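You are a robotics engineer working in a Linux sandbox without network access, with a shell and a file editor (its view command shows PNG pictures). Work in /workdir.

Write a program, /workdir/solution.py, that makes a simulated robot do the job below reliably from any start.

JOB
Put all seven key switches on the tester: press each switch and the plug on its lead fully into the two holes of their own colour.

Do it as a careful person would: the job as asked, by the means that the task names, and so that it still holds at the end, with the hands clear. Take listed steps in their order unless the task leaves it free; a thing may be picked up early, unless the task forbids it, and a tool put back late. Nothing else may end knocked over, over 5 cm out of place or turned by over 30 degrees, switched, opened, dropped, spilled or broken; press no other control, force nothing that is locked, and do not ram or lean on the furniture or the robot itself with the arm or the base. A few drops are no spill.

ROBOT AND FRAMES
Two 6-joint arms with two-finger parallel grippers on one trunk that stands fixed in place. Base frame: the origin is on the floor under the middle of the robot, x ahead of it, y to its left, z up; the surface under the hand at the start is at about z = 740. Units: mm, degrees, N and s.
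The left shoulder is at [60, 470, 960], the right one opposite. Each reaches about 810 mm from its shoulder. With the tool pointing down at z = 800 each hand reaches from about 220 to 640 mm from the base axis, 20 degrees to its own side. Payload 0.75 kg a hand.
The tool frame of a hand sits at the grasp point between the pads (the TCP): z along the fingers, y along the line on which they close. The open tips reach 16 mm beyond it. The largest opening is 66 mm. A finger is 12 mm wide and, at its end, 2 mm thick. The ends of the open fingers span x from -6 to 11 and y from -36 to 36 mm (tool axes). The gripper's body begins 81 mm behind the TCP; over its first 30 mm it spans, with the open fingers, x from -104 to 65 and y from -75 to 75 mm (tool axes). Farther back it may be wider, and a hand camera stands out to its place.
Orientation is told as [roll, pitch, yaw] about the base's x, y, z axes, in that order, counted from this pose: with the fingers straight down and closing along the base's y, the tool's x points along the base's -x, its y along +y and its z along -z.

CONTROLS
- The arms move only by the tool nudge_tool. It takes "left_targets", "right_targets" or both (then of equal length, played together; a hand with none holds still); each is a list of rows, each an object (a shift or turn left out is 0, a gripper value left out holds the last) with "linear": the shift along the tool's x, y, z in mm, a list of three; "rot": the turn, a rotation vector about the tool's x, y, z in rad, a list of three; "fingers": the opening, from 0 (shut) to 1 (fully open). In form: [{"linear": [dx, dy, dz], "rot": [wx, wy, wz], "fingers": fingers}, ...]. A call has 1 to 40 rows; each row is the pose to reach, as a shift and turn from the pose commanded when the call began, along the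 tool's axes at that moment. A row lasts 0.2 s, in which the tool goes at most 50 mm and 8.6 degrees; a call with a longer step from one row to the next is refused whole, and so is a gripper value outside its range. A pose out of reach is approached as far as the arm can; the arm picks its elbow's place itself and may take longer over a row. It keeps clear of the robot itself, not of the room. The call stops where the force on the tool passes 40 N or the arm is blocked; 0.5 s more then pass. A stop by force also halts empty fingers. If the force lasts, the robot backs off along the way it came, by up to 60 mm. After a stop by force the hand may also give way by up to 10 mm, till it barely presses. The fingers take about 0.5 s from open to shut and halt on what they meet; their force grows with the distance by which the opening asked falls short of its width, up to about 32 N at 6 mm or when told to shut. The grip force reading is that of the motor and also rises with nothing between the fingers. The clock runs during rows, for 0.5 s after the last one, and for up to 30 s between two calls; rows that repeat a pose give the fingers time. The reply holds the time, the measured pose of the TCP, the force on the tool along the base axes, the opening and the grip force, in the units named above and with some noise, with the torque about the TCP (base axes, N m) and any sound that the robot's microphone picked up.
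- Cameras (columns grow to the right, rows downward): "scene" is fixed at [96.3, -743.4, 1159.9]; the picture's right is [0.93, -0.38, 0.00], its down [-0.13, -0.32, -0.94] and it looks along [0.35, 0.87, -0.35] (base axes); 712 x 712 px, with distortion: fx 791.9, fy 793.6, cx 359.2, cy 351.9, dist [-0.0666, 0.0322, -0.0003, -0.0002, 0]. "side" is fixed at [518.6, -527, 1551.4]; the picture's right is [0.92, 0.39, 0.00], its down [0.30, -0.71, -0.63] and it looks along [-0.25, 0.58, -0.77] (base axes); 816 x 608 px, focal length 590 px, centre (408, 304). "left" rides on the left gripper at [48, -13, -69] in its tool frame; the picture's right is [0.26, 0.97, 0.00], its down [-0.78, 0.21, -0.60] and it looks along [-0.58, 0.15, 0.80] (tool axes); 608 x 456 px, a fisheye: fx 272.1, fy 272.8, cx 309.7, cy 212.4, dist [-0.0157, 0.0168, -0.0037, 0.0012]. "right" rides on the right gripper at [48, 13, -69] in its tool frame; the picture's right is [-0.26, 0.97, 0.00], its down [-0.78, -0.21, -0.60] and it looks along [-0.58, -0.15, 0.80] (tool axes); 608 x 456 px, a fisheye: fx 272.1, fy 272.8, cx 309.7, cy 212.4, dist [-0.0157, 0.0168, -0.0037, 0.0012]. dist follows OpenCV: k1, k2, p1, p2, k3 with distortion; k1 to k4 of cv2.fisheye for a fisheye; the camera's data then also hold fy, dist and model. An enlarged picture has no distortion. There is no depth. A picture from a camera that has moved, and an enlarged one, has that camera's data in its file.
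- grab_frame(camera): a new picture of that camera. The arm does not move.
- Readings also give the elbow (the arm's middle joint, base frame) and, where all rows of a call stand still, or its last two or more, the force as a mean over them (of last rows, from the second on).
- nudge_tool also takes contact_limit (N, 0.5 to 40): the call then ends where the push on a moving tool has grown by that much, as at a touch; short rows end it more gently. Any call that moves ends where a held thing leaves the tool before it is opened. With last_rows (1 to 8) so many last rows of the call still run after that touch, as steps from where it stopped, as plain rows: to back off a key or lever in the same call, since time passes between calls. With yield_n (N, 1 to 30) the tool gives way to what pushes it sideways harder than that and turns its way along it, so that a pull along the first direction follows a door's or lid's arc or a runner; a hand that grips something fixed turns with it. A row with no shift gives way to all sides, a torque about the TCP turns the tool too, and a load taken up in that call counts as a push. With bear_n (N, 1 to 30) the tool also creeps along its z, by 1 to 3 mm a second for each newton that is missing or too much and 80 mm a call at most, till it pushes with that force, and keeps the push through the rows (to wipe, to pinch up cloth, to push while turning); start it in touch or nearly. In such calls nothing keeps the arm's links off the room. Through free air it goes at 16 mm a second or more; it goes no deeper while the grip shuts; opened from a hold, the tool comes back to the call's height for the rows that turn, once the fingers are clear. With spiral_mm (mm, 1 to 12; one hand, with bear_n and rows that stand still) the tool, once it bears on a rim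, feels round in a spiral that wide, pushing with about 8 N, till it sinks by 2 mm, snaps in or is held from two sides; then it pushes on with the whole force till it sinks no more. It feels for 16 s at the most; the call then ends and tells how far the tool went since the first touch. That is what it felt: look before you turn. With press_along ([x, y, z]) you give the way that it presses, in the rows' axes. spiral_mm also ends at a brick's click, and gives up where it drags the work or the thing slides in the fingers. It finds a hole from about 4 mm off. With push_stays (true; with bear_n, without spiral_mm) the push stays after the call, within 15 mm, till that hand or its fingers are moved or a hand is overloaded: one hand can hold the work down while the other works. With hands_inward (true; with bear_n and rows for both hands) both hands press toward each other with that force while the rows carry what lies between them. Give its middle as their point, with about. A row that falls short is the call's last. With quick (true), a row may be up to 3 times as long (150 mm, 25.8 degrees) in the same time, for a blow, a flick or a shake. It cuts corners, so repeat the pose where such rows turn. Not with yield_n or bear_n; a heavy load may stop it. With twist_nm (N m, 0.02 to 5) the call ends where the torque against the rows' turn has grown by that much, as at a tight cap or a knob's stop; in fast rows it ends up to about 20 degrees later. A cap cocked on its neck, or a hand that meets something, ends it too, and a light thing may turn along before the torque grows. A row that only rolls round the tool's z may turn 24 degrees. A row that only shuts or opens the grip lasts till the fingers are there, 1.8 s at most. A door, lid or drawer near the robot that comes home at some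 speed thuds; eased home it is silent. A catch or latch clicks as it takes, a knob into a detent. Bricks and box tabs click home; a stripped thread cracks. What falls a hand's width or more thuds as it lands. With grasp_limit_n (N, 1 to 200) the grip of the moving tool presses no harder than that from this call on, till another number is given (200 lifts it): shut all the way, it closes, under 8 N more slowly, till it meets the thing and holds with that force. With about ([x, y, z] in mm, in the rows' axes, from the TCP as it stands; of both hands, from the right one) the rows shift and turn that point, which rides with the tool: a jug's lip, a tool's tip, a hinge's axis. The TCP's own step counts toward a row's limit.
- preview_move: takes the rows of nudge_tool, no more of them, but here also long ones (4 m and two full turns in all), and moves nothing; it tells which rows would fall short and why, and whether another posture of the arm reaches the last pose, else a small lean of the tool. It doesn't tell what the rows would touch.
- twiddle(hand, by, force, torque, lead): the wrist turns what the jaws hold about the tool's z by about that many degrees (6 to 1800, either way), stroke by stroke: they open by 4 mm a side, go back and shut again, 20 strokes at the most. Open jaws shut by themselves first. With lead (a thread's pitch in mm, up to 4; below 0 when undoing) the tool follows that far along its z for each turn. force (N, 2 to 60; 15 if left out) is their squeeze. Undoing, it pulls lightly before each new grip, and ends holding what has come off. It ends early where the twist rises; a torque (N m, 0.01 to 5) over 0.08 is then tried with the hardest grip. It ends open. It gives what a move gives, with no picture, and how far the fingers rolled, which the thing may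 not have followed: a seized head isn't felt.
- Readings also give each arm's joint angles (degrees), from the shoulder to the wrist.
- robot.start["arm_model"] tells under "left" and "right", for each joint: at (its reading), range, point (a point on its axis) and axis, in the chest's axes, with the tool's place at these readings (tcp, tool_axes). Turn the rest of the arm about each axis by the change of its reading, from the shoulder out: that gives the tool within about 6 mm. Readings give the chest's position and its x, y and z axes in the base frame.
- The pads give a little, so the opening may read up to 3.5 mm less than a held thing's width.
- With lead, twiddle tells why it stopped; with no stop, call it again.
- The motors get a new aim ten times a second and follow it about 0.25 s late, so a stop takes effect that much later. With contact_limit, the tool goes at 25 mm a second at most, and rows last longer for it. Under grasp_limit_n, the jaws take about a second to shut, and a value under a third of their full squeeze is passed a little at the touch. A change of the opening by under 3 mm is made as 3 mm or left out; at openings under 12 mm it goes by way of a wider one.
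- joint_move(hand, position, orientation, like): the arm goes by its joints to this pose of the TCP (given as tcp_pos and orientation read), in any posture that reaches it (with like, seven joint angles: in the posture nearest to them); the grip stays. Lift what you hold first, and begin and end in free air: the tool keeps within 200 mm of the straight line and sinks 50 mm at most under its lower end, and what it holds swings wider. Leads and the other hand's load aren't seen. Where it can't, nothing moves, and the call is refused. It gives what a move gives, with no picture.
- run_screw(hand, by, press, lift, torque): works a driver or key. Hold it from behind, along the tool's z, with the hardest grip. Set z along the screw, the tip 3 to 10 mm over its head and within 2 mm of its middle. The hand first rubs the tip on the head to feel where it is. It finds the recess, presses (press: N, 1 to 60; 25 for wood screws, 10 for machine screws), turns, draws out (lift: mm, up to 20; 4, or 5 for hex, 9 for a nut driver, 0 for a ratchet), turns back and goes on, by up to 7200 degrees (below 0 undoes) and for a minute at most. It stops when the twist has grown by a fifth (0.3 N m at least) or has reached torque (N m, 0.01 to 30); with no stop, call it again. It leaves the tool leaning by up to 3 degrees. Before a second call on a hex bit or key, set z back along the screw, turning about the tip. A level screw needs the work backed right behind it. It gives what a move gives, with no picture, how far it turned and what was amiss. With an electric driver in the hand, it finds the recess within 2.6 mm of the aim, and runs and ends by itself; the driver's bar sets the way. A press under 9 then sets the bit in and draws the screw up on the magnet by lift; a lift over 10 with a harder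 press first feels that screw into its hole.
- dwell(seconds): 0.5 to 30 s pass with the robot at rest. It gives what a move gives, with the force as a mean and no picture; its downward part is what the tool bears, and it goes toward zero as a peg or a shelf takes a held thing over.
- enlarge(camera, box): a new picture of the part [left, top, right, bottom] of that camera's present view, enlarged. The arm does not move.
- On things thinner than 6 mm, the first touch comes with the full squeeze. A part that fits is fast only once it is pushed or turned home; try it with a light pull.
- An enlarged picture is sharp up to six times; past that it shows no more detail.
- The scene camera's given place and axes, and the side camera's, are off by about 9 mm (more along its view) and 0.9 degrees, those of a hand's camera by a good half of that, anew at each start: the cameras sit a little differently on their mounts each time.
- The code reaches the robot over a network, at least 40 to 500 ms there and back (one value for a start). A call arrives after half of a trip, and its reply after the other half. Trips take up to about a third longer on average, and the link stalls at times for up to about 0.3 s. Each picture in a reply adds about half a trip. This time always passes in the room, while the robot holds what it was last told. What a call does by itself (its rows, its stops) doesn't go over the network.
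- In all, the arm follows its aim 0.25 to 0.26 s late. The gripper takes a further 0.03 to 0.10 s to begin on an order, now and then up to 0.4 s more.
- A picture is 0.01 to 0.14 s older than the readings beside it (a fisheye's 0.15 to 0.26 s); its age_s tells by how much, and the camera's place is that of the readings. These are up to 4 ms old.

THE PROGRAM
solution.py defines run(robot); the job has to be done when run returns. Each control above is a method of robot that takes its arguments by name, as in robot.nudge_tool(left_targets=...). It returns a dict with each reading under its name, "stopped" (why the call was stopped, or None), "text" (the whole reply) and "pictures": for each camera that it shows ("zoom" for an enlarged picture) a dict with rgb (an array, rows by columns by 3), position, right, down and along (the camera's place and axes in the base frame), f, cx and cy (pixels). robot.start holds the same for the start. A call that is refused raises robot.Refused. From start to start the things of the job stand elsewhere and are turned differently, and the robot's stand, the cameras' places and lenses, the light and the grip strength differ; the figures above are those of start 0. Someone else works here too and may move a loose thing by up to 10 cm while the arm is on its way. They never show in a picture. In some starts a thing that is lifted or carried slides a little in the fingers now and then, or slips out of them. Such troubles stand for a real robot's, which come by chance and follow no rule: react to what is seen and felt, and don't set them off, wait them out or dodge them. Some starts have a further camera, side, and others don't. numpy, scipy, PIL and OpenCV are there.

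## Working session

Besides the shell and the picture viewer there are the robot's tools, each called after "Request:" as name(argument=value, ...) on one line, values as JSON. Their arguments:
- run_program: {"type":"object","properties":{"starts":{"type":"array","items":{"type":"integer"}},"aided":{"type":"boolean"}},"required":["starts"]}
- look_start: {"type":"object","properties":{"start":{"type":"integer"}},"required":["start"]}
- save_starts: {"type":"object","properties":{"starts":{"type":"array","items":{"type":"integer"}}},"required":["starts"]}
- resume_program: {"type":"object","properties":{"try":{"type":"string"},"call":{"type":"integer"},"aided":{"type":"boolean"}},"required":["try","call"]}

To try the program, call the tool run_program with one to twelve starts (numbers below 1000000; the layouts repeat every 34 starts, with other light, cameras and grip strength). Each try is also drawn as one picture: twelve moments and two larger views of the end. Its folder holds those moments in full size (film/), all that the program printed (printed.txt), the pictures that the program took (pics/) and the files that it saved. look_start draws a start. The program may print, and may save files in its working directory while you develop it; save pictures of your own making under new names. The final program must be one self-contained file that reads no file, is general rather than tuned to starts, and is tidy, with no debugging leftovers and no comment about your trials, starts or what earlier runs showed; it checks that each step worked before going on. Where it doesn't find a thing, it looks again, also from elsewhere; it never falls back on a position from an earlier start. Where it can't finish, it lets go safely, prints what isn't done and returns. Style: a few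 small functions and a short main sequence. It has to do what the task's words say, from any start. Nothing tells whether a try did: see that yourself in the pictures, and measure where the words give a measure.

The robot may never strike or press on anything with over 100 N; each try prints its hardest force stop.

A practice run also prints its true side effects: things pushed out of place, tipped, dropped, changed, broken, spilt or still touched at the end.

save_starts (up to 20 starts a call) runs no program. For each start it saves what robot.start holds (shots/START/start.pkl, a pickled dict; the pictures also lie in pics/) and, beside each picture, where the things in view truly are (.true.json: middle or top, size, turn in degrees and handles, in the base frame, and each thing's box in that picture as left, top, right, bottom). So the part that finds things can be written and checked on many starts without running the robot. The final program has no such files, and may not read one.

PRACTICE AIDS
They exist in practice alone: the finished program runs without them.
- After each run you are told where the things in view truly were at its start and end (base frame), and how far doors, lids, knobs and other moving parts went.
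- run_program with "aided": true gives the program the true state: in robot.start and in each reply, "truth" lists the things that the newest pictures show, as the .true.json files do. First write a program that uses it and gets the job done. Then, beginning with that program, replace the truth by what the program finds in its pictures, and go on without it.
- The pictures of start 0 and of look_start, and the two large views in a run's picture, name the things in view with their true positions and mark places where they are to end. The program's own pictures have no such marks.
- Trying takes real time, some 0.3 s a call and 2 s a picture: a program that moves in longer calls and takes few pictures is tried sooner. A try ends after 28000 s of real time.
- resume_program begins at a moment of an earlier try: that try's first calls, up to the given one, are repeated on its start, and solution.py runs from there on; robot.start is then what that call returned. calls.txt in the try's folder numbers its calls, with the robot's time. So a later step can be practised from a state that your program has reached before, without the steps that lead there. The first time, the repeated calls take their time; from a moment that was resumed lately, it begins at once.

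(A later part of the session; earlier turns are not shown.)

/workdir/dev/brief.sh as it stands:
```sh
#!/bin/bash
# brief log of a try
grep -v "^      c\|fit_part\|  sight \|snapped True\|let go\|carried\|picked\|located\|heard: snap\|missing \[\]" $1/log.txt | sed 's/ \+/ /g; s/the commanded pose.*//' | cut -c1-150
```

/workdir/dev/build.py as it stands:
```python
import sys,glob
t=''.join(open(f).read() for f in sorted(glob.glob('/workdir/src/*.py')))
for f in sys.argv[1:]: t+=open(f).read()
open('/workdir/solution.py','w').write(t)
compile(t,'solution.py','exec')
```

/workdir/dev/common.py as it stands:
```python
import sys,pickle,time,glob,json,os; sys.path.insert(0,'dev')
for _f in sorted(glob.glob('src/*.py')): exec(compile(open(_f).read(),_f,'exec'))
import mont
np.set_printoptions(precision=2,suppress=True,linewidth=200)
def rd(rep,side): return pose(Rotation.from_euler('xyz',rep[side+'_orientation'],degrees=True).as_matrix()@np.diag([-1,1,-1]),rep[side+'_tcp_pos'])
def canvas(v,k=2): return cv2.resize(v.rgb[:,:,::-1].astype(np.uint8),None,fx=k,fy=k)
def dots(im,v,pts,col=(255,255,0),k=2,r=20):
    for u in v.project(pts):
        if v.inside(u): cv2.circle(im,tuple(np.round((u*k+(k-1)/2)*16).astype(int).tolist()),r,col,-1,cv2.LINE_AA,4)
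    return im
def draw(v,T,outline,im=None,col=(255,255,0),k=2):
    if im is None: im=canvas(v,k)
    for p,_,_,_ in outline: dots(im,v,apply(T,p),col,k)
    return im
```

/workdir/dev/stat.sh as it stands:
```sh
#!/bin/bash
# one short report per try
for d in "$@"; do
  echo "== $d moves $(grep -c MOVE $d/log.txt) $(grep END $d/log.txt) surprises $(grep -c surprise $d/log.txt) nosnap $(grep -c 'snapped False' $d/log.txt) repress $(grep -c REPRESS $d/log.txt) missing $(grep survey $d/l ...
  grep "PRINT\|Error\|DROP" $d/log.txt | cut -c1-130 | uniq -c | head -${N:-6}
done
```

```bash
cd /workdir && cat src/d_tester.py src/e_parts.py
```

```text
# ---------------------------------------------------------------- the tester
# Its frame lies in the middle of its face, at the height of the holes: x into the face, y to the left, z up.

STATIONS = dict(zip(('red', 'white', 'green', 'orange', 'blue', 'yellow', 'purple'), np.arange(3, -4, -1) * 84.))
HOLE_SIDE = {'switch': 20., 'plug': -20.}
HOLE_RADIUS = {'switch': 6.4, 'plug': 3.15}
PANEL = dict(half=39.1, low=-25., high=25.4, top=35.1, near=4., far=26.)
TABLE, HOLE_HEIGHT = 740., 37.
TESTER_BOX = np.array([(0, -310, -HOLE_HEIGHT), (135, 310, PANEL['top'])])


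def tester_outline(view):
    """The borders of the coloured panels and labels, and the holes."""
    size, outline = PANEL, []
    for colour, y in STATIONS.items():
        tint = view.grey if colour == 'white' else view.tint(colour)

        def border(inner, outer, tint=tint):
            lit = sample(view.value, outer) / (sample(view.value, inner) + 1)
            return sample(tint, inner) * sample(view.grey, outer) * ramp(lit, .45, .6)

        def faint(inner, outer):
            lit = sample(view.value, outer) / (sample(view.value, inner) + 1)
            return .5 * sample(view.grey, inner) * sample(view.grey, outer) * ramp(-lit, -.99, -.94) * ramp(lit, .7, .8)

        def rim(inner, outer, tint=tint):
            lit = sample(view.value, outer + (outer - inner) * .7) / (sample(view.value, inner) + 1)
            return ramp(lit, 1.5, 2.2) * sample(tint, outer + (outer - inner) * .7)

        judge, half = faint if colour == 'white' else border, size['half']
        for sign, z in ((-1, size['low']), (1, size['high'])):
            outline += [straight((0, y - half, z), (0, y + half, z), (0, 0, sign), 18, judge, .04),
                        straight((0, y + sign * half, size['low']), (0, y + sign * half, size['high']),
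                                 (0, sign, 0), 14, judge, .06)]
        if colour != 'white':
            for sign, x in ((-1, size['near']), (1, size['far'])):
                outline.append(straight((x, y - 35, size['top']), (x, y + 35, size['top']), (sign, 0, 0), 6, border))
        angles = np.linspace(0, 2 * np.pi, 10, endpoint=False)
        ring = np.c_[0 * angles, np.cos(angles), np.sin(angles)]
        for kind, radius in HOLE_RADIUS.items():
            outline.append(([0, y + HOLE_SIDE[kind], 0] + radius * ring, np.cross(ring, [1, 0, 0]), ring, rim))
    return outline


def tester_score(view, poses):
    """How well the panels' colours are where each of these poses (tester to camera) puts them."""
    on = np.array([(0, y, z) for y in (-35, -10, 10, 35) for z in (-20, 20)]
                  + [(15, y, PANEL['top']) for y in (-34, 0, 34)])
    off = np.array([(0, y, z) for y in (-44, 44) for z in (-12, 12)] + [(0, y, z) for y in (-20, 20) for z in (-30, 30)]
                   + [(32, 0, PANEL['top'])])
    total = 0
    for colour, y in STATIONS.items():
        if colour != 'white':
            seen = sample(view.tint(colour), view.project(apply(poses, np.vstack([on, off]) + [0, y, 0])))
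            total = total + (seen[:, :len(on)].sum(1) - seen[:, len(on):].sum(1)) / len(on)
    return total / 2


def behind_box(box, frame, points, eye, margin):
    """Which points lie in a box (two corners, in this frame) or behind it, seen from the eye."""
    rays = (points.reshape(-1, 3) - eye) @ frame[:3, :3]
    shares = (box + [[-margin], [margin]] - apply(inv(frame), [eye]))[:, None] / (rays + 1e-9)
    return (shares.min(0).max(-1) < np.minimum(shares.max(0).min(-1), 1)).reshape(points.shape[:-1])


# ---------------------------------------------------------------- switches and plugs
# A part's frame lies in the middle of its coloured body, with x toward its tip.

class Shape:
    """A rounded box with round pieces (from x, radius, to x, radius, look) on its axis."""

    def __init__(self, half, bevel, rounds):
        self.half, self.bevel, self.rounds = np.array(half), bevel, rounds
        self.seat, self.tip = rounds[-1][0], rounds[-1][2]
        self.box = np.array([(rounds[0][0], *-self.half[1:]), (self.seat, *self.half[1:])])

    def contains(self, points):
        inside = norm(np.maximum(np.abs(points) - self.half + self.bevel, 0), axis=-1) < self.bevel
        x, radius = points[..., 0], np.hypot(points[..., 1], points[..., 2])
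        for x0, r0, x1, r1, _ in self.rounds:
            inside |= (x > x0) & (x < x1) & (radius < np.interp(x, (x0, x1), (r0, r1)))
        return inside

    def hides(self, points, eye):
        return self.contains(points[:, None] + np.arange(1, 50)[:, None] * unit(eye - points)[:, None]).any(1)

    def box_rims(self, eye):
        core, axes = self.half - self.bevel, np.eye(3)
        for i, j, k in ((0, 1, 2), (1, 2, 0), (2, 0, 1)):
            for a, b in ((-1, -1), (-1, 1), (1, -1), (1, 1)):
                if (a * eye[j] > self.half[j]) != (b * eye[k] > self.half[k]):
                    diagonal = a * axes[j] + b * axes[k]
                    outward = unit(np.cross(axes[i], eye - diagonal * core))
                    outward *= np.sign(outward @ diagonal)
                    middle = diagonal * core + self.bevel * outward
                    points = along(middle - axes[i] * core, middle + axes[i] * core, int(core[i]) + 2, .06)
                    yield points, 0 * points + axes[i], 0 * points + outward, 'body'

    def round_rims(self, eye):
        toward, distance = np.arctan2(eye[2], eye[1]), np.hypot(eye[1], eye[2])
        for x0, r0, x1, r1, look in self.rounds:
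            graze = np.arccos(np.clip((r0 + (r1 - r0) * (eye[0] - x0) / (x1 - x0)) / distance, -1, 1))
            for angle in (toward - graze, toward + graze):
                outward = np.array([0, np.cos(angle), np.sin(angle)])
                points = along([x0, 0, 0] + r0 * outward, [x1, 0, 0] + r1 * outward, int(x1 - x0) // 2 + 1, .15)
                yield points, 0 * points + unit(points[-1] - points[0]), 0 * points + outward, look
            if look == 'relief' and eye[0] < x1 or look == 'metal':
                facing = look == 'metal' and eye[0] > x1
                angles = toward + (np.pi + (np.pi - graze) * np.linspace(-.6, .6, 7) if facing
                                   else graze * np.linspace(-.6, .6, 7))
                ring = np.c_[0 * angles, np.cos(angles), np.sin(angles)]
                yield ([x1, 0, 0] + (r1 - (look == 'metal') * .6) * ring, np.cross(ring, [1, 0, 0]),
                       0 * ring + [1, 0, 0], look)

    def rims(self, eye):
        """The visible silhouettes of the pieces: points, tangents, outward directions and look."""
        for points, tangents, outward, look in (*self.box_rims(eye), *self.round_rims(eye)):
            seen = ~self.hides(points + .5 * outward, eye)
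            if seen.any():
                yield points[seen], tangents[seen], outward[seen], look


SHAPES = {'switch': Shape((11, 10, 10), 1.5, [(-18, 2.8, -11, 4, 'relief'), (11, 8.65, 22.3, 8.65, 'collar'),
                                             (22.3, 9.2, 25, 9.2, 'nut'), (25, 6.3, 38, 6.3, 'metal')]),
          'plug': Shape((14, 6.5, 6.5), 1.5, [(-22, 2.8, -14, 4, 'relief'), (14, 2.85, 24, 2.85, 'metal')])}
PARTS = {(colour, kind) for colour in STATIONS for kind in SHAPES}


def part_outline(view, frame, colour, kind):
    """The edges that a part shows at that pose (part to camera)."""
    tint = view.tint(colour)

    def brighter(inner, outer):
        return np.log((sample(view.value, inner) + 10) / (sample(view.value, outer) + 10))

    def body(inner, outer):
        if colour == 'white':
            return sample(view.grey, inner) * ramp(np.abs(brighter(inner, outer)), .05, .4)
        other = np.maximum(1 - sample(tint, outer), .6 * ramp(np.abs(brighter(inner, outer)), .1, .5))
        return np.maximum(sample(tint, inner), ramp(sample(view.value, inner), 225, 250)) * other

    judges = {'body': body,
              'relief': lambda inner, outer: .7 * ramp(-brighter(inner, outer), .1, .6) * (1 - sample(tint, inner)),
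              'collar': lambda inner, outer: .6 * ramp(brighter(inner, outer), .05, .5) * sample(view.grey, inner),
              'metal': lambda inner, outer: .4 * ramp(np.abs(brighter(inner, outer)), .05, .5)}
    return [(p, t, o, judges[look]) for p, t, o, look in SHAPES[kind].rims(inv(frame)[:3, 3]) if look in judges]


def part_score(view, poses, colour, kind):
    """How well a part explains its colour's patch, its lead and its pale nose at each pose (part to camera)."""
    shape, tint, axes = SHAPES[kind], view.tint(colour), np.eye(3)
    eyes, total, length = inv(poses)[:, :3, 3], 0, 1e-6

    def seen(image, points):
        return sample(image, view.project(apply(poses, points)))

    for i, j, k in ((0, 1, 2), (1, 2, 0), (2, 0, 1)):
        for a, b in ((-1, -1), (-1, 1), (1, -1), (1, 1)):
            rim = shape.half[i] * ((a * eyes[:, j] > shape.half[j]) != (b * eyes[:, k] > shape.half[k]))
            if rim.any():
                diagonal = a * axes[j] + b * axes[k]
                points = (diagonal + np.array([[-.7], [0], [.7]]) * axes[i]) * shape.half
                total += rim * (seen(tint, points - 2.2 * diagonal) - seen(tint, points + 1.8 * diagonal)).mean(1)
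                length += rim
    end = shape.half[0]
    fan = [(-end - d, y * (.5 + d / 24), -.1 * d) for d in (12, 17, 22) for y in np.linspace(-7.5, 7.5, 11)]
    across = seen(tint, fan).reshape(-1, 3, 11)
    lead = (across[..., 3:-3] - np.maximum(across[..., :-6], across[..., 6:])).max(2).mean(1)
    nose = seen(view.pallor, [(end + d, 0, shape.rounds[1][1]) for d in (4, 6, 8)]).mean(1)
    contrast = np.log((nose + 30) / (seen(view.value, [(-end - d, 0, 1) for d in (3, 5)]).mean(1) + 30))
    return total / length + .25 * lead + .15 * np.clip(contrast, -1, 1) - .1 * seen(tint, [(shape.tip + 3, 0, 0)])[:, 0]


def lying_parts(view, camera, colour, ground, free):
    """Ways to read this colour's patches on the free points of a 2 mm grid as parts: (kind, score, pose)."""
    eye = inv(camera)
    patch = cv2.blur(sample(view.tint(colour), view.project(apply(eye, ground))) * free, (6, 6))
    patch = cv2.GaussianBlur(patch, (0, 0), 1.5)
    grid = from_twist([(x, y, 0, 0, 0, a) for a in range(0, 360, 15) for x in (-6, -2, 2, 6) for y in (-6, -2, 2, 6)])
    for _ in range(8 if colour == 'white' else 4):
        spot = ground.reshape(-1, 3)[patch.argmax()]
        if patch.max() < .35:
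            break
        patch[norm(ground - spot, axis=-1) < 18] = 0
        for kind, shape in SHAPES.items():
            def score(poses):
                return part_score(view, eye @ poses, colour, kind)

            poses = shift(*spot[:2], TABLE + shape.half[2]) @ grid
            ratings = score(poses)
            turned = poses[:, :3, 0] @ poses[ratings.argmax(), :3, 0] < .6
            for first in (ratings.argmax(), (ratings * turned).argmax()):
                if ratings[first] > .5:
                    best, rating = search(score, poses[first], (2.5, 2.5, 0, 0, 0, 10), 3, 100)
                    yield kind, rating, best
```

```bash
cd /workdir && dev/stat.sh runs/029_start* ; dev/brief.sh runs/029_start10 | head -70
```

```text
== runs/029_start10 moves 30 [c1396 t2601 f440] END surprises 0 nosnap 0 repress 0 missing 0 maxshort None 0.33 
      1 [c79 t161 f23] DROP at waypoint 1 [313.82 147.47 780.72]
      1 PRINT dropped
      1 [c201 t400 f57] DROP at waypoint 6 [ 363.09 -555.83 1012.79]
      1 PRINT dropped
      1 [c314 t603 f90] DROP at waypoint 3 [ 436.38 -351.02  925.6 ]
      1 PRINT dropped
== runs/029_start13 moves 41 [c1339 t2866 f398] END surprises 0 nosnap 0 repress 0 missing 0 maxshort None 0.81 
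      1 PRINT the purple switch did not lie free
      1 [c80 t183 f24] DROP at waypoint 5 [ 365.32   56.72 1027.07]
      1 PRINT dropped
      1 [c204 t452 f59] DROP at waypoint 8 [450.39 118.34 942.7 ]
      1 PRINT dropped
      3 PRINT the white switch is not where it was
== runs/029_start15 moves 21 [c769 t1396 f207] END surprises 0 nosnap 0 repress 0 missing 0 maxshort -0.21 0.56 
      1 [c149 t289 f42] DROP at waypoint 6 [ 325.74  479.26 1008.66]
      1 PRINT dropped
      1 [c244 t466 f70] DROP at waypoint 6 [ 466.11 -599.27 1010.12]
      1 PRINT dropped
      1 [c419 t792 f118] DROP at waypoint 3 [258.24 478.25 930.8 ]
      1 PRINT dropped
== runs/029_start19 moves 47 [c1692 t3497 f614] END surprises 0 nosnap 0 repress 0 missing 0 maxshort None 1.02 
      1 [c29 t56 f10] DROP at waypoint 2 [296.32 188.11 850.34]
      1 PRINT dropped
      1 [c56 t112 f18] DROP at waypoint 4 [ 311.8   151.59 1026.66]
      1 PRINT dropped
      1 [c86 t179 f27] DROP at waypoint 8 [486.52 199.12 946.68]
      1 PRINT dropped
== runs/029_start20 moves 22 [c775 t1528 f215] END surprises 0 nosnap 0 repress 0 missing 0 maxshort -0.69 1.21 
      1 [c28 t57 f10] DROP at waypoint 4 [ 373.93  283.91 1030.29]
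      1 PRINT dropped
      1 [c125 t241 f38] DROP at waypoint 1 [418.01 212.57 779.22]
      1 PRINT dropped
      1 [c152 t300 f46] DROP at waypoint 6 [ 393.85  523.69 1011.43]
      1 PRINT dropped
== runs/029_start21 moves 24 [c835 t1833 f249] END surprises 0 nosnap 0 repress 1 missing 0 maxshort -0.92 1.57 
      1 [c29 t68 f10] DROP at waypoint 7 [570.73 520.5  990.56]
      1 PRINT dropped
      1 [c84 t201 f25] DROP at waypoint 8 [495.33 250.53 945.34]
      1 PRINT dropped
      1 PRINT the red switch did not lie free
      1 [c281 t628 f82] DROP at waypoint 7 [ 631.33 -500.44  994.14]
[c18 t34 f8] MOVE left orange switch p10 cost 0.43 (409 207 750 | 4) to (511 308 750 | 0) roll 0
[c42 t86 f14] MOVE right red switch p30 cost 0.74 (348 -155 750 | 30) to (311 148 750 | 40) roll 0
[c67 t142 f20] MOVE left red switch p10 cost 0.01 (313 149 750 | 34) HOME (441 155 777 | 3) roll 0
[c79 t161 f23] DROP at waypoint 1 [313.82 147.47 780.72]
PRINT dropped
[c94 t191 f29] MOVE left red switch p15 cost 0.26 (307 133 750 | 27) HOME (443 154 777 | 2) roll 0
[c121 t241 f35] shortfall red switch -0.39
[c130 t258 f39] MOVE left red plug p20 cost 0.07 (431 89 747 | -13) HOME (456 115 777 | 2) roll 0
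[c155 t297 f45] shortfall red plug -0.20
[c164 t314 f49] MOVE right yellow switch p20 cost 0.45 (413 -14 750 | -32) to (471 -532 750 | 0) roll 0
[c190 t372 f55] MOVE right purple switch p0 cost 1.00 (310 -21 750 | 0) to (311 -512 750 | 0) roll 0
 ~ 200 heard: thud
[c201 t400 f57] DROP at waypoint 6 [ 363.09 -555.83 1012.79]
PRINT dropped
[c216 t428 f63] MOVE left white switch p5 cost 0.48 (324 291 750 | -14) HOME (447 70 777 | 2) roll -5
[c250 t494 f69] shortfall white switch 0.18
[c267 t523 f77] MOVE left white plug p30 cost 0.54 (446 13 746 | 2) HOME (459 30 777 | 2) roll 0
[c293 t564 f83] shortfall white plug 0.21
[c302 t580 f87] MOVE right green switch p10 cost 0.41 (406 -328 750 | 19) HOME (450 -14 777 | 2) roll 25
 ~ 313 heard: thud
[c314 t603 f90] DROP at waypoint 3 [ 436.38 -351.02 925.6 ]
PRINT dropped
[c337 t644 f100] MOVE right green switch p35 cost 0.33 (419 -343 750 | -21) HOME (450 -14 777 | 2) roll 10
PRINT the green switch did not lie free
[c367 t702 f109] MOVE right green switch p40 cost 0.46 (431 -299 750 | -28) HOME (450 -14 777 | 2) roll 10
[c394 t757 f115] shortfall green switch -0.00
[c411 t786 f123] MOVE right green plug p25 cost 0.23 (429 -81 747 | -21) HOME (462 -53 777 | 2) roll 10
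[c437 t829 f129] shortfall green plug -0.15
[c446 t845 f133] MOVE left orange switch p30 cost 1.00 (511 307 750 | -7) HOME (453 -98 777 | 2) roll -20
[c505 t957 f141] shortfall orange switch -0.34
[c522 t988 f149] MOVE right orange plug p35 cost 1.31 (458 -125 747 | 32) HOME (466 -137 777 | 2) roll 5
[c554 t1040 f155] shortfall orange plug -0.32
[c563 t1056 f159] MOVE right blue switch p5 cost 0.59 (327 -425 750 | 11) HOME (457 -182 777 | 2) roll 0
 ~ 578 heard: thud
[c579 t1088 f162] DROP at waypoint 8 [ 483.02 -208.49 940.31]
PRINT dropped
[c594 t1118 f168] MOVE right blue switch p-20 cost 21.06 (319 -254 750 | -103) to (311 -172 750 | 0) roll 0
[c626 t1186 f178] MOVE right blue switch p20 cost 0.05 (315 -158 750 | -7) HOME (457 -182 777 | 2) roll 0
[c660 t1248 f184] shortfall blue switch 0.11
[c685 t1291 f196] MOVE left blue plug p20 cost 2.46 (452 -188 747 | -52) HOME (469 -221 777 | 2) roll -25
 ~ 706 heard: pop
PRINT the blue plug did not lie free
[c741 t1401 f213] MOVE right blue plug p20 cost 2.54 (452 -189 746 | -49) HOME (469 -221 777 | 2) roll 0
PRINT the blue plug is not where it was
 ~ 749 stopped in row 2 (right hand): the force on the tool passed its limit at 60 N (the readings are from after the stop); 
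PRINT the right arm was stopped: stopped in row 2 (right hand): the force on the tool passed its limit at 60 N (the readings are from after the stop);
[c781 t1472 f230] MOVE left blue plug p40 cost 2.23 (458 -186 747 | -50) HOME (469 -222 777 | 2) roll -25
 ~ 789 heard: pop
PRINT the blue plug did not lie free
[c821 t1551 f239] MOVE right blue plug p10 cost 0.94 (419 -202 746 | -67) HOME (469 -221 777 | 2) roll 0
 ~ 832 heard: pop
[c865 t1628 f245] shortfall blue plug 0.24
[c882 t1657 f253] MOVE right yellow switch p5 cost 0.00 (471 -532 750 | -8) HOME (460 -266 777 | 2) roll 0
[c909 t1710 f259] shortfall yellow switch 0.05
[c918 t1725 f263] MOVE right yellow plug p10 cost 0.18 (432 -334 746 | -16) HOME (473 -305 777 | 2) roll 0
[c942 t1762 f269] shortfall yellow plug -0.03
[c951 t1777 f273] MOVE right purple switch p5 cost 0.93 (306 -521 750 | -2) HOME (463 -349 777 | 2) roll 0
PRINT the purple switch did not lie free
[c980 t1830 f282] MOVE right purple switch p-20 cost 21.36 (308 -492 750 | 21) to (311 -172 750 | 0) roll 0
PRINT the purple switch did not lie free
[c1008 t1882 f290] MOVE right purple switch p25 cost 22.14 (291 -468 750 | 36) to (311 -72 750 | 0) roll 0
PRINT the purple switch did not lie free
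[c1035 t1933 f298] MOVE right purple switch p-20 cost 23.36 (263 -426 750 | 20) to (451 -532 750 | 0) roll 0
[c1059 t1984 f304] MOVE right purple switch p5 cost 0.02 (449 -531 750 | 3) HOME (463 -349 777 | 2) roll 0
[c1086 t2036 f310] shortfall purple switch 0.10
[c1095 t2051 f314] MOVE right purple plug p10 cost 0.28 (447 -416 746 | -18) HOME (476 -389 777 | 2) roll 0
[c1119 t2088 f320] shortfall purple plug -0.01
[c1122 t2094 f321] shortfall red switch -0.08
[c1124 t2096 f322] shortfall red plug 0.11
[c1126 t2098 f323] shortfall white switch 0.28
```

```bash
cd /workdir && dev/brief.sh runs/029_start10 | tail -n +71 | cut -c1-120 | uniq -c | head -40; ls runs/029_start10 | grep -v "^fit\|^plan"; grep -A28 "c660 t1248" runs/029_start10/log.txt | cut -c1-150
```

```text
      1 [c1128 t2101 f324] shortfall white plug 0.25
      1 [c1130 t2104 f325] shortfall orange switch None
      1 [c1133 t2113 f326] shortfall green switch 0.05
      1 [c1135 t2116 f327] shortfall green plug 0.06
      1 [c1137 t2119 f328] shortfall orange plug None
      1 [c1139 t2121 f329] shortfall blue switch None
      1 [c1141 t2123 f330] shortfall blue plug 0.33
      1 [c1143 t2125 f331] shortfall yellow switch 0.04
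      1 [c1145 t2127 f332] shortfall yellow plug 0.13
      1 [c1147 t2129 f333] shortfall purple switch 0.07
      1 [c1149 t2131 f334] shortfall purple plug 0.01
     18 PRINT there is no way to shift the blue set
      1 PRINT Not done: blue switch, orange plug, orange switch
      1 [c1396 t2601 f440] END
calls.txt
film
film.png
log.txt
pics
printed.txt
sights.pkl
solution.py
[c660 t1248 f184]   shortfall blue switch 0.11
[c685 t1291 f196] survey 5 missing [] tester [ 479.26 -116.82    2.22]
[c685 t1291 f196] MOVE left blue plug p20 cost 2.46 (452 -188 747 | -52) HOME (469 -221 777 | 2) roll -25
    sight f197 agree 1.00 n 325 tool moved [0.08 0.22 0.06]
    fit_part f198 agree 0.80 [ 0.82  1.92 -0.38  0.97 -0.62  0.27]
    fit_part f199 agree 0.78 [-0.19  0.03 -0.03 -0.87  0.31 -0.22]
[c691 t1304 f199]   located; tilt 0 off [ 0.63  1.95 -0.41  0.1  -0.31  0.05]
[c696 t1314 f199]   picked; opening 1.9 off [102.26   0.    -2.76] force [ 2.6 -3.   2.6]
[c699 t1320 f199]   let go
[c705 t1333 f199]   picked; opening 1.3 off [98.63  0.   -2.99] force [ 5.8 -7.3  1.9]
      ~ 706 heard: pop
[c709 t1342 f199]   let go
PRINT the blue plug did not lie free
[c741 t1401 f213] survey 5 missing [] tester [ 479.01 -116.96    2.2 ]
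[c741 t1401 f213] MOVE right blue plug p20 cost 2.54 (452 -189 746 | -49) HOME (469 -221 777 | 2) roll 0
    sight f214 agree 1.00 n 332 tool moved [-0.59  0.04 -0.14]
    fit_part f215 agree 0.49 [-1.05  4.3   0.25  0.64  2.96 -1.98]
    fit_part f215 agree 0.47 [-0.76  4.36  1.15  0.18 22.91 -1.56]
    fit_part f215 agree 0.49 [-2.09  4.47  2.19 -1.14  6.15 -2.49]
    fit_part f215 agree 0.53 [ -1.38   4.3   -0.63   1.23 -11.83  -2.49]
    fit_part f215 agree 0.66 [ 11.04   3.03  -6.9   13.76 -31.55   0.35]
    fit_part f216 agree 0.39 [ 4.35 -2.35  0.7  -6.36 -3.79 -4.93]
PRINT the blue plug is not where it was
      ~ 749 stopped in row 2 (right hand): the force on the tool passed its limit at 60 N (the readings are from after the stop); the commanded pose i
PRINT the right arm was stopped: stopped in row 2 (right hand): the force on the tool passed its limit at 60 N (the readings are from after the stop);
[c781 t1472 f230] survey 5 missing [] tester [ 478.98 -117.05    2.2 ]
[c781 t1472 f230] MOVE left blue plug p40 cost 2.23 (458 -186 747 | -50) HOME (469 -222 777 | 2) roll -25
    sight f231 agree 0.99 n 327 tool moved [ 0.23 -0.25  0.81]
    fit_part f232 agree 0.80 [-0.07  0.1   0.06  0.24  0.41  6.5 ]
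```

```bash
cd /workdir && cat dev/mont.py; cd runs/029_start10 && python3 ../../dev/mont.py /workdir/tmp/m.png 3 520 fit_167.jpg fit_177.jpg fit_181.jpg fit_184.jpg fit_198.jpg fit_215.jpg
```

```text
import cv2,sys,numpy as np
def montage(fs,out,cols=3,size=608):
    ims=[]
    for f in fs:
        im=cv2.imread(f) if isinstance(f,str) else f
        k=size/max(im.shape[:2]); im=cv2.resize(im,None,fx=k,fy=k,interpolation=cv2.INTER_AREA if k<1 else cv2.INTER_CUBIC)
        c=np.zeros((size,size,3),np.uint8); c[:im.shape[0],:im.shape[1]]=im[:size,:size]
        if isinstance(f,str): cv2.putText(c,f.split('/')[-1][:-4],(5,size-8),0,0.6,(0,255,255),1)
        ims.append(c)
    while len(ims)%cols: ims.append(np.zeros_like(ims[0]))
    cv2.imwrite(out,np.vstack([np.hstack(ims[i:i+cols]) for i in range(0,len(ims),cols)]))
if __name__=='__main__':
    montage(sys.argv[4:],sys.argv[1],int(sys.argv[2]),int(sys.argv[3]))
```

View /workdir/tmp/m.png

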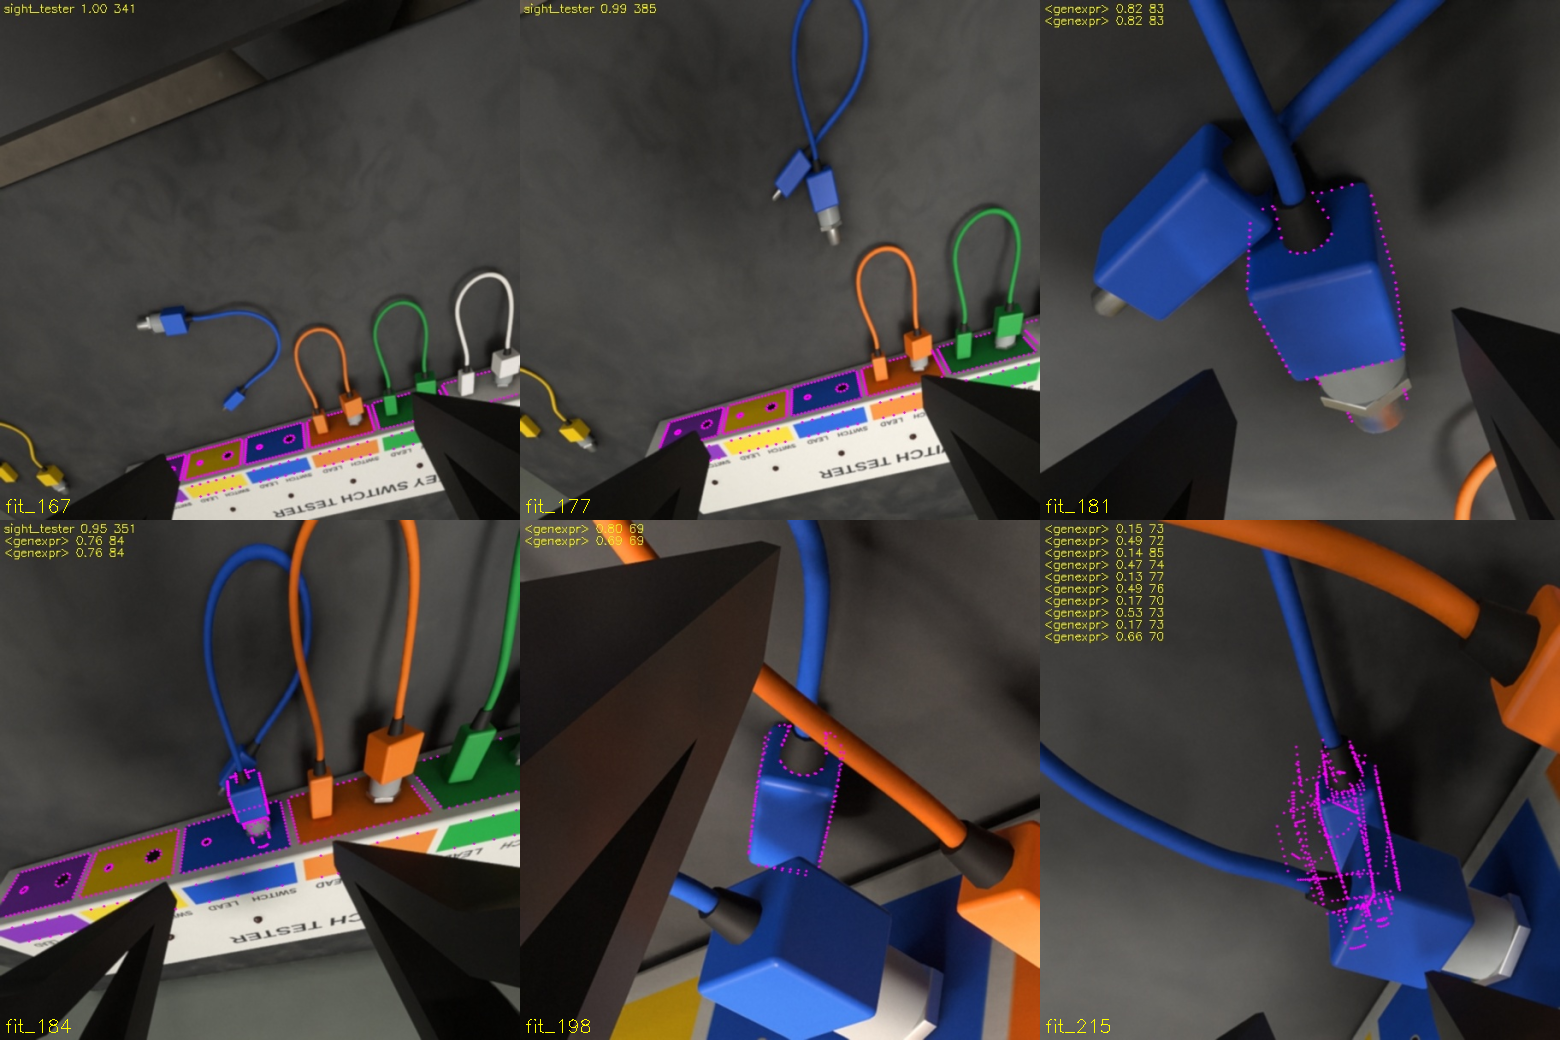

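```bash
cd /workdir && dev/brief.sh runs/029_start15 | grep -v shortfall | cut -c1-130 | uniq -c | head -50
```

```text
      1 [c18 t35 f8] MOVE left orange switch p0 cost 0.21 (322 234 750 | -3) to (455 505 750 | 0) roll 0
      1 [c42 t86 f14] MOVE right red switch p15 cost 0.77 (312 -101 750 | 9) to (335 -115 750 | -20) roll 0
      1 [c66 t138 f20] MOVE left red switch p40 cost 0.74 (333 -117 750 | -22) HOME (394 274 777 | -3) roll 15
      1 [c104 t211 f30] MOVE left red plug p10 cost 0.27 (371 211 747 | -25) HOME (403 233 777 | -3) roll 0
      1 [c138 t265 f40] MOVE left purple switch p-10 cost 2.29 (271 134 750 | 9) to (275 525 750 | 0) roll 0
      1  ~ 148 heard: thud
      1 [c149 t289 f42] DROP at waypoint 6 [ 325.74 479.26 1008.66]
      1 PRINT dropped
      1 [c164 t318 f48] MOVE left white switch p5 cost 0.48 (346 405 750 | -19) HOME (389 189 777 | -3) roll 0
      1 [c200 t385 f58] MOVE left white plug p15 cost 0.12 (373 126 747 | -18) HOME (398 149 777 | -3) roll 5
      1 [c233 t438 f68] MOVE right yellow switch p5 cost 0.25 (294 -3 750 | 18) to (415 -555 750 | 0) roll 0
      1  ~ 243 heard: thud
      1 [c244 t466 f70] DROP at waypoint 6 [ 466.11 -599.27 1010.12]
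      1 PRINT dropped
      1 [c259 t496 f76] MOVE right green switch p25 cost 0.67 (318 -213 750 | -13) HOME (385 105 777 | -3) roll 25
      1 [c304 t587 f86] MOVE left green plug p20 cost 0.09 (359 40 747 | -29) HOME (394 65 777 | -3) roll 0
      1 [c338 t643 f96] MOVE left orange switch p10 cost 0.32 (460 504 750 | -4) HOME (381 22 777 | -3) roll -5
      1 [c374 t716 f106] MOVE right orange plug p30 cost 0.03 (374 -34 746 | -3) HOME (390 -19 777 | -3) roll 10
      1 [c409 t773 f116] MOVE left purple switch p40 cost 2.34 (289 505 750 | -90) to (315 -135 750 | -20) roll 0
      1  ~ 418 heard: thud
      1 [c419 t792 f118] DROP at waypoint 3 [258.24 478.25 930.8 ]
      1 PRINT dropped
      1 [c442 t835 f128] MOVE right blue switch p5 cost 0.35 (377 -429 750 | 27) HOME (377 -62 777 | -3) roll 5
      1  ~ 455 heard: thud, thud
      1 [c456 t866 f131] DROP at waypoint 8 [398.28 -98.52 940.57]
      1 PRINT dropped
      1 [c472 t898 f137] MOVE left blue switch p25 cost 0.65 (266 -114 750 | -105) HOME (377 -62 777 | -3) roll -15
      1 [c530 t1008 f149] MOVE right blue plug p15 cost 0.86 (359 -49 746 | -41) HOME (386 -103 777 | -3) roll 5
      1 PRINT the blue plug is not where it was
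      1 [c567 t1074 f166] MOVE left blue plug p20 cost 2.57 (380 -46 747 | -28) HOME (386 -103 777 | -3) roll -10
      1  ~ 574 stopped in row 5 (left hand): the force on the tool passed its limit at 41 N (the readings are from after the stop); 
      1 PRINT the left arm was stopped: stopped in row 5 (left hand): the force on the tool passed its limit at 41 N (the readings are fro
      1 [c591 t1120 f175] MOVE right blue plug p40 cost 2.42 (381 -45 747 | -34) HOME (386 -103 777 | -3) roll 10
      1  ~ 599 heard: pop, pop
      1 [c635 t1195 f185] MOVE right yellow switch p20 cost 0.80 (271 -520 750 | -122) HOME (372 -146 777 | -3) roll 0
      1 [c680 t1285 f195] MOVE right yellow plug p20 cost 0.07 (325 -151 746 | -23) HOME (382 -187 777 | -3) roll 0
      1 [c726 t1362 f205] MOVE left purple switch p40 cost 132.89 (251 514 750 | -117) to (295 -215 750 | -40) roll 0
      1  ~ 739 left hand out of reach, approached as far as the arm can: row 12 (row 12: the arm would meet the robot's body; short by 5.0
      1 PRINT the left arm was stopped: out of reach
     29 PRINT it found no way there; nothing moved
      1 PRINT Not done: purple plug, purple switch
      1 [c769 t1396 f207] END
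```

```bash
cd /workdir && dev/brief.sh runs/029_start19 | grep -v "^ ~" | cut -c1-110 | uniq -c | head -50
```

```text
      1 [c19 t38 f8] MOVE left orange switch p0 cost 0.29 (289 204 750 | 29) to (524 386 750 | 0) roll 0
      1 [c29 t56 f10] DROP at waypoint 2 [296.32 188.11 850.34]
      1 PRINT dropped
      1 [c44 t88 f16] MOVE left orange switch p-20 cost 1.11 (296 179 750 | 10) to (464 426 750 | 0) roll 0
      1 [c56 t112 f18] DROP at waypoint 4 [ 311.8 151.59 1026.66]
      1 PRINT dropped
      1 [c71 t144 f24] MOVE left red switch p40 cost 0.72 (323 -111 750 | -19) HOME (466 243 777 | -7) roll 15
      1 [c86 t179 f27] DROP at waypoint 8 [486.52 199.12 946.68]
      1 PRINT dropped
      1 [c101 t211 f33] MOVE left red switch p5 cost 0.13 (373 238 750 | -52) HOME (466 243 777 | -7) roll 0
      1 [c116 t242 f36] DROP at waypoint 8 [488.31 212.06 940.77]
      1 PRINT dropped
      1 [c131 t274 f42] MOVE left red switch p15 cost 0.92 (424 180 750 | 79) HOME (466 243 777 | -7) roll 0
      1 [c157 t328 f48] shortfall red switch 0.23
      1 [c182 t376 f60] MOVE left red plug p25 cost 1.69 (470 246 746 | -47) HOME (472 202 777 | -7) roll 10
      1 PRINT the left arm was stopped: stopped in row 3 (left hand): the force on the tool passed its limit at 55 N (
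      1 [c222 t453 f77] MOVE left red plug p20 cost 1.08 (460 259 746 | -51) HOME (472 201 777 | -7) roll 5
      1 PRINT the left arm was stopped: stopped in row 3 (left hand): the force on the tool passed its limit at 48 N (
      1 [c262 t531 f94] MOVE left red plug p15 cost 2.28 (470 248 746 | -42) HOME (472 201 777 | -7) roll 5
      1 PRINT the red plug is not where it was
      1 [c298 t604 f110] MOVE left red plug p5 cost 1.77 (399 293 746 | 176) HOME (472 201 777 | -7) roll 0
      1 PRINT the red plug is not where it was
      1 [c320 t676 f118] MOVE left red plug p40 cost 2.51 (472 245 747 | -41) HOME (472 201 777 | -7) roll 15
      1 PRINT the left arm was stopped: out of reach
      1 [c356 t751 f133] MOVE left red plug p40 cost 2.73 (471 245 747 | -50) HOME (472 201 777 | -7) roll 15
      1 PRINT the left arm was stopped: out of reach
      1 [c392 t823 f148] MOVE left red plug p5 cost 2.26 (444 279 747 | 129) HOME (472 201 777 | -7) roll 0
      1 PRINT the red plug is not where it was
      1 [c428 t904 f164] MOVE left red plug p5 cost 2.56 (444 279 746 | 130) HOME (472 201 777 | -7) roll 0
      1 PRINT the red plug is not where it was
      1 [c464 t984 f180] MOVE left red plug p20 cost 2.93 (446 278 746 | 132) HOME (472 200 777 | -7) roll 5
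      1 PRINT the red plug is not where it was
      1 [c500 t1064 f196] MOVE left red plug p5 cost 3.13 (401 293 747 | 171) HOME (472 201 777 | -7) roll 0
      1 PRINT the left arm was stopped: out of reach
      1 [c536 t1146 f211] MOVE right red plug p25 cost 3.26 (446 277 746 | 130) HOME (472 200 777 | -7) roll 25
      1 PRINT the red plug is not where it was
      1 [c574 t1231 f228] MOVE left red plug p40 cost 3.63 (471 246 747 | -49) HOME (471 200 777 | -7) roll 15
      1 PRINT the left arm was stopped: stopped in row 4 (left hand): the force on the tool passed its limit at 40 N (
      1 [c614 t1309 f245] MOVE right red plug p5 cost 3.59 (472 246 746 | -41) HOME (472 201 777 | -7) roll 25
      1 PRINT the red plug is not where it was
      1 [c650 t1385 f261] MOVE right red plug p5 cost 4.36 (464 251 746 | 105) HOME (473 201 777 | -7) roll 25
      1 PRINT the red plug is not where it was
      1 [c686 t1466 f277] MOVE right red plug p30 cost 3.15 (387 272 746 | 113) HOME (473 201 777 | -7) roll 25
      1 PRINT the red plug is not where it was
      1 [c724 t1550 f294] MOVE left red plug p30 cost 4.05 (473 246 746 | -45) HOME (473 201 777 | -7) roll 10
      1 PRINT the left arm was stopped: stopped in row 4 (left hand): the force on the tool passed its limit at 57 N (
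      1 PRINT the left arm was stopped: stopped in row 2 (left hand): the force on the tool passed its limit at 54 N (
      1 [c750 t1600 f303] MOVE right red plug p20 cost 4.41 (474 248 746 | -38) HOME (474 201 777 | -7) roll 25
      1 PRINT the red plug is not where it was
      1 [c769 t1645 f311] MOVE left red plug p30 cost 4.41 (474 249 747 | -38) HOME (474 201 777 | -7) roll 10
```

```bash
cd /workdir && ls dev; ls runs | wc -l; grep -l "thud\|left the tool\|slip" runs/0[0-2][0-9]_*/log.txt runs/0[0-2][0-9]_*/printed.txt 2>/dev/null | grep -v 029_; for f in $(ls runs/02[0-8]_*/log.txt); do grep -H "thud\|left the\|slip" $f | cut -c1-170 | head -3; done; cat dev/t_land2.py
```

```text
an1.py
an2.py
an3.py
an4.py
brief.sh
build.py
common.py
drop.py
exp1.py
exp2.py
exp3.py
exp4.py
exp5.py
exp6.py
exp_head.py
exp_pick.py
hooks.py
kin.py
log.py
meas1.py
meas2.py
mk_layouts.py
mk_surveys.py
mont.py
newscore.py
plan_all.sh
plot.py
probe_base.py
replay.py
seg.sh
stat.sh
sub.py
t_batch.py
t_dim.py
t_ekf.py
t_err.py
t_err2.py
t_fing.py
t_keep.py
t_knuckle.py
t_land.py
t_land2.py
t_map.py
t_parts.py
t_plan.py
t_plan2.py
t_press.py
t_s1.py
t_s2.py
t_s3.py
t_strip.py
t_surv.py
t_test.py
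24
import sys, re
exec(open('dev/common.py').read())
rows=[]
for run in sys.argv[1:]:
    moves=[l for l in open(run+'/log.txt') if 'MOVE' in l or 'PRINT' in l]
    for a,b in zip(moves,moves[1:]):
        if 'PRINT' in a or 'PRINT' in b: continue
        m=re.search(r'MOVE (\w+) (\w+) (\w+) p(-?\d+) .*\) (to|HOME) \((.*?) (.*?) .*\| (.*?)\) roll (-?\d+)',a); c=int(re.match(r'\[c(\d+)',b).group(1))
        side,colour,kind,p,how,x,y,yaw,roll=m.groups()
        P=pickle.load(open('%s/plan_%03d.pkl'%(run,c),'rb'))['parts']
        if (colour,MATE[kind]) not in P: continue
        goal=flat(float(x),float(y),0,float(yaw)); own=P.get((colour,kind),goal)
        r=inv(own)@P[colour,MATE[kind]]; e=inv(goal)@own
        rows.append((how,kind,side,int(p),int(roll),r[0,3],r[1,3],heading(r),e[0,3],e[1,3],heading(e),run[-10:],x,y))
for r in sorted(rows): print('%-4s %-6s %-5s p%3d r%3d  mate %4.0f %4.0f %4.0f   own err %3.0f %3.0f %3.0f %s at %s %s'%r)
```

```bash
cd /workdir && rm -rf runs/026_*/pics runs/027_*/pics runs/028_*/pics; python3 dev/build.py dev/hooks.py dev/log.py && grep -c DROP solution.py
```

```text
0
```

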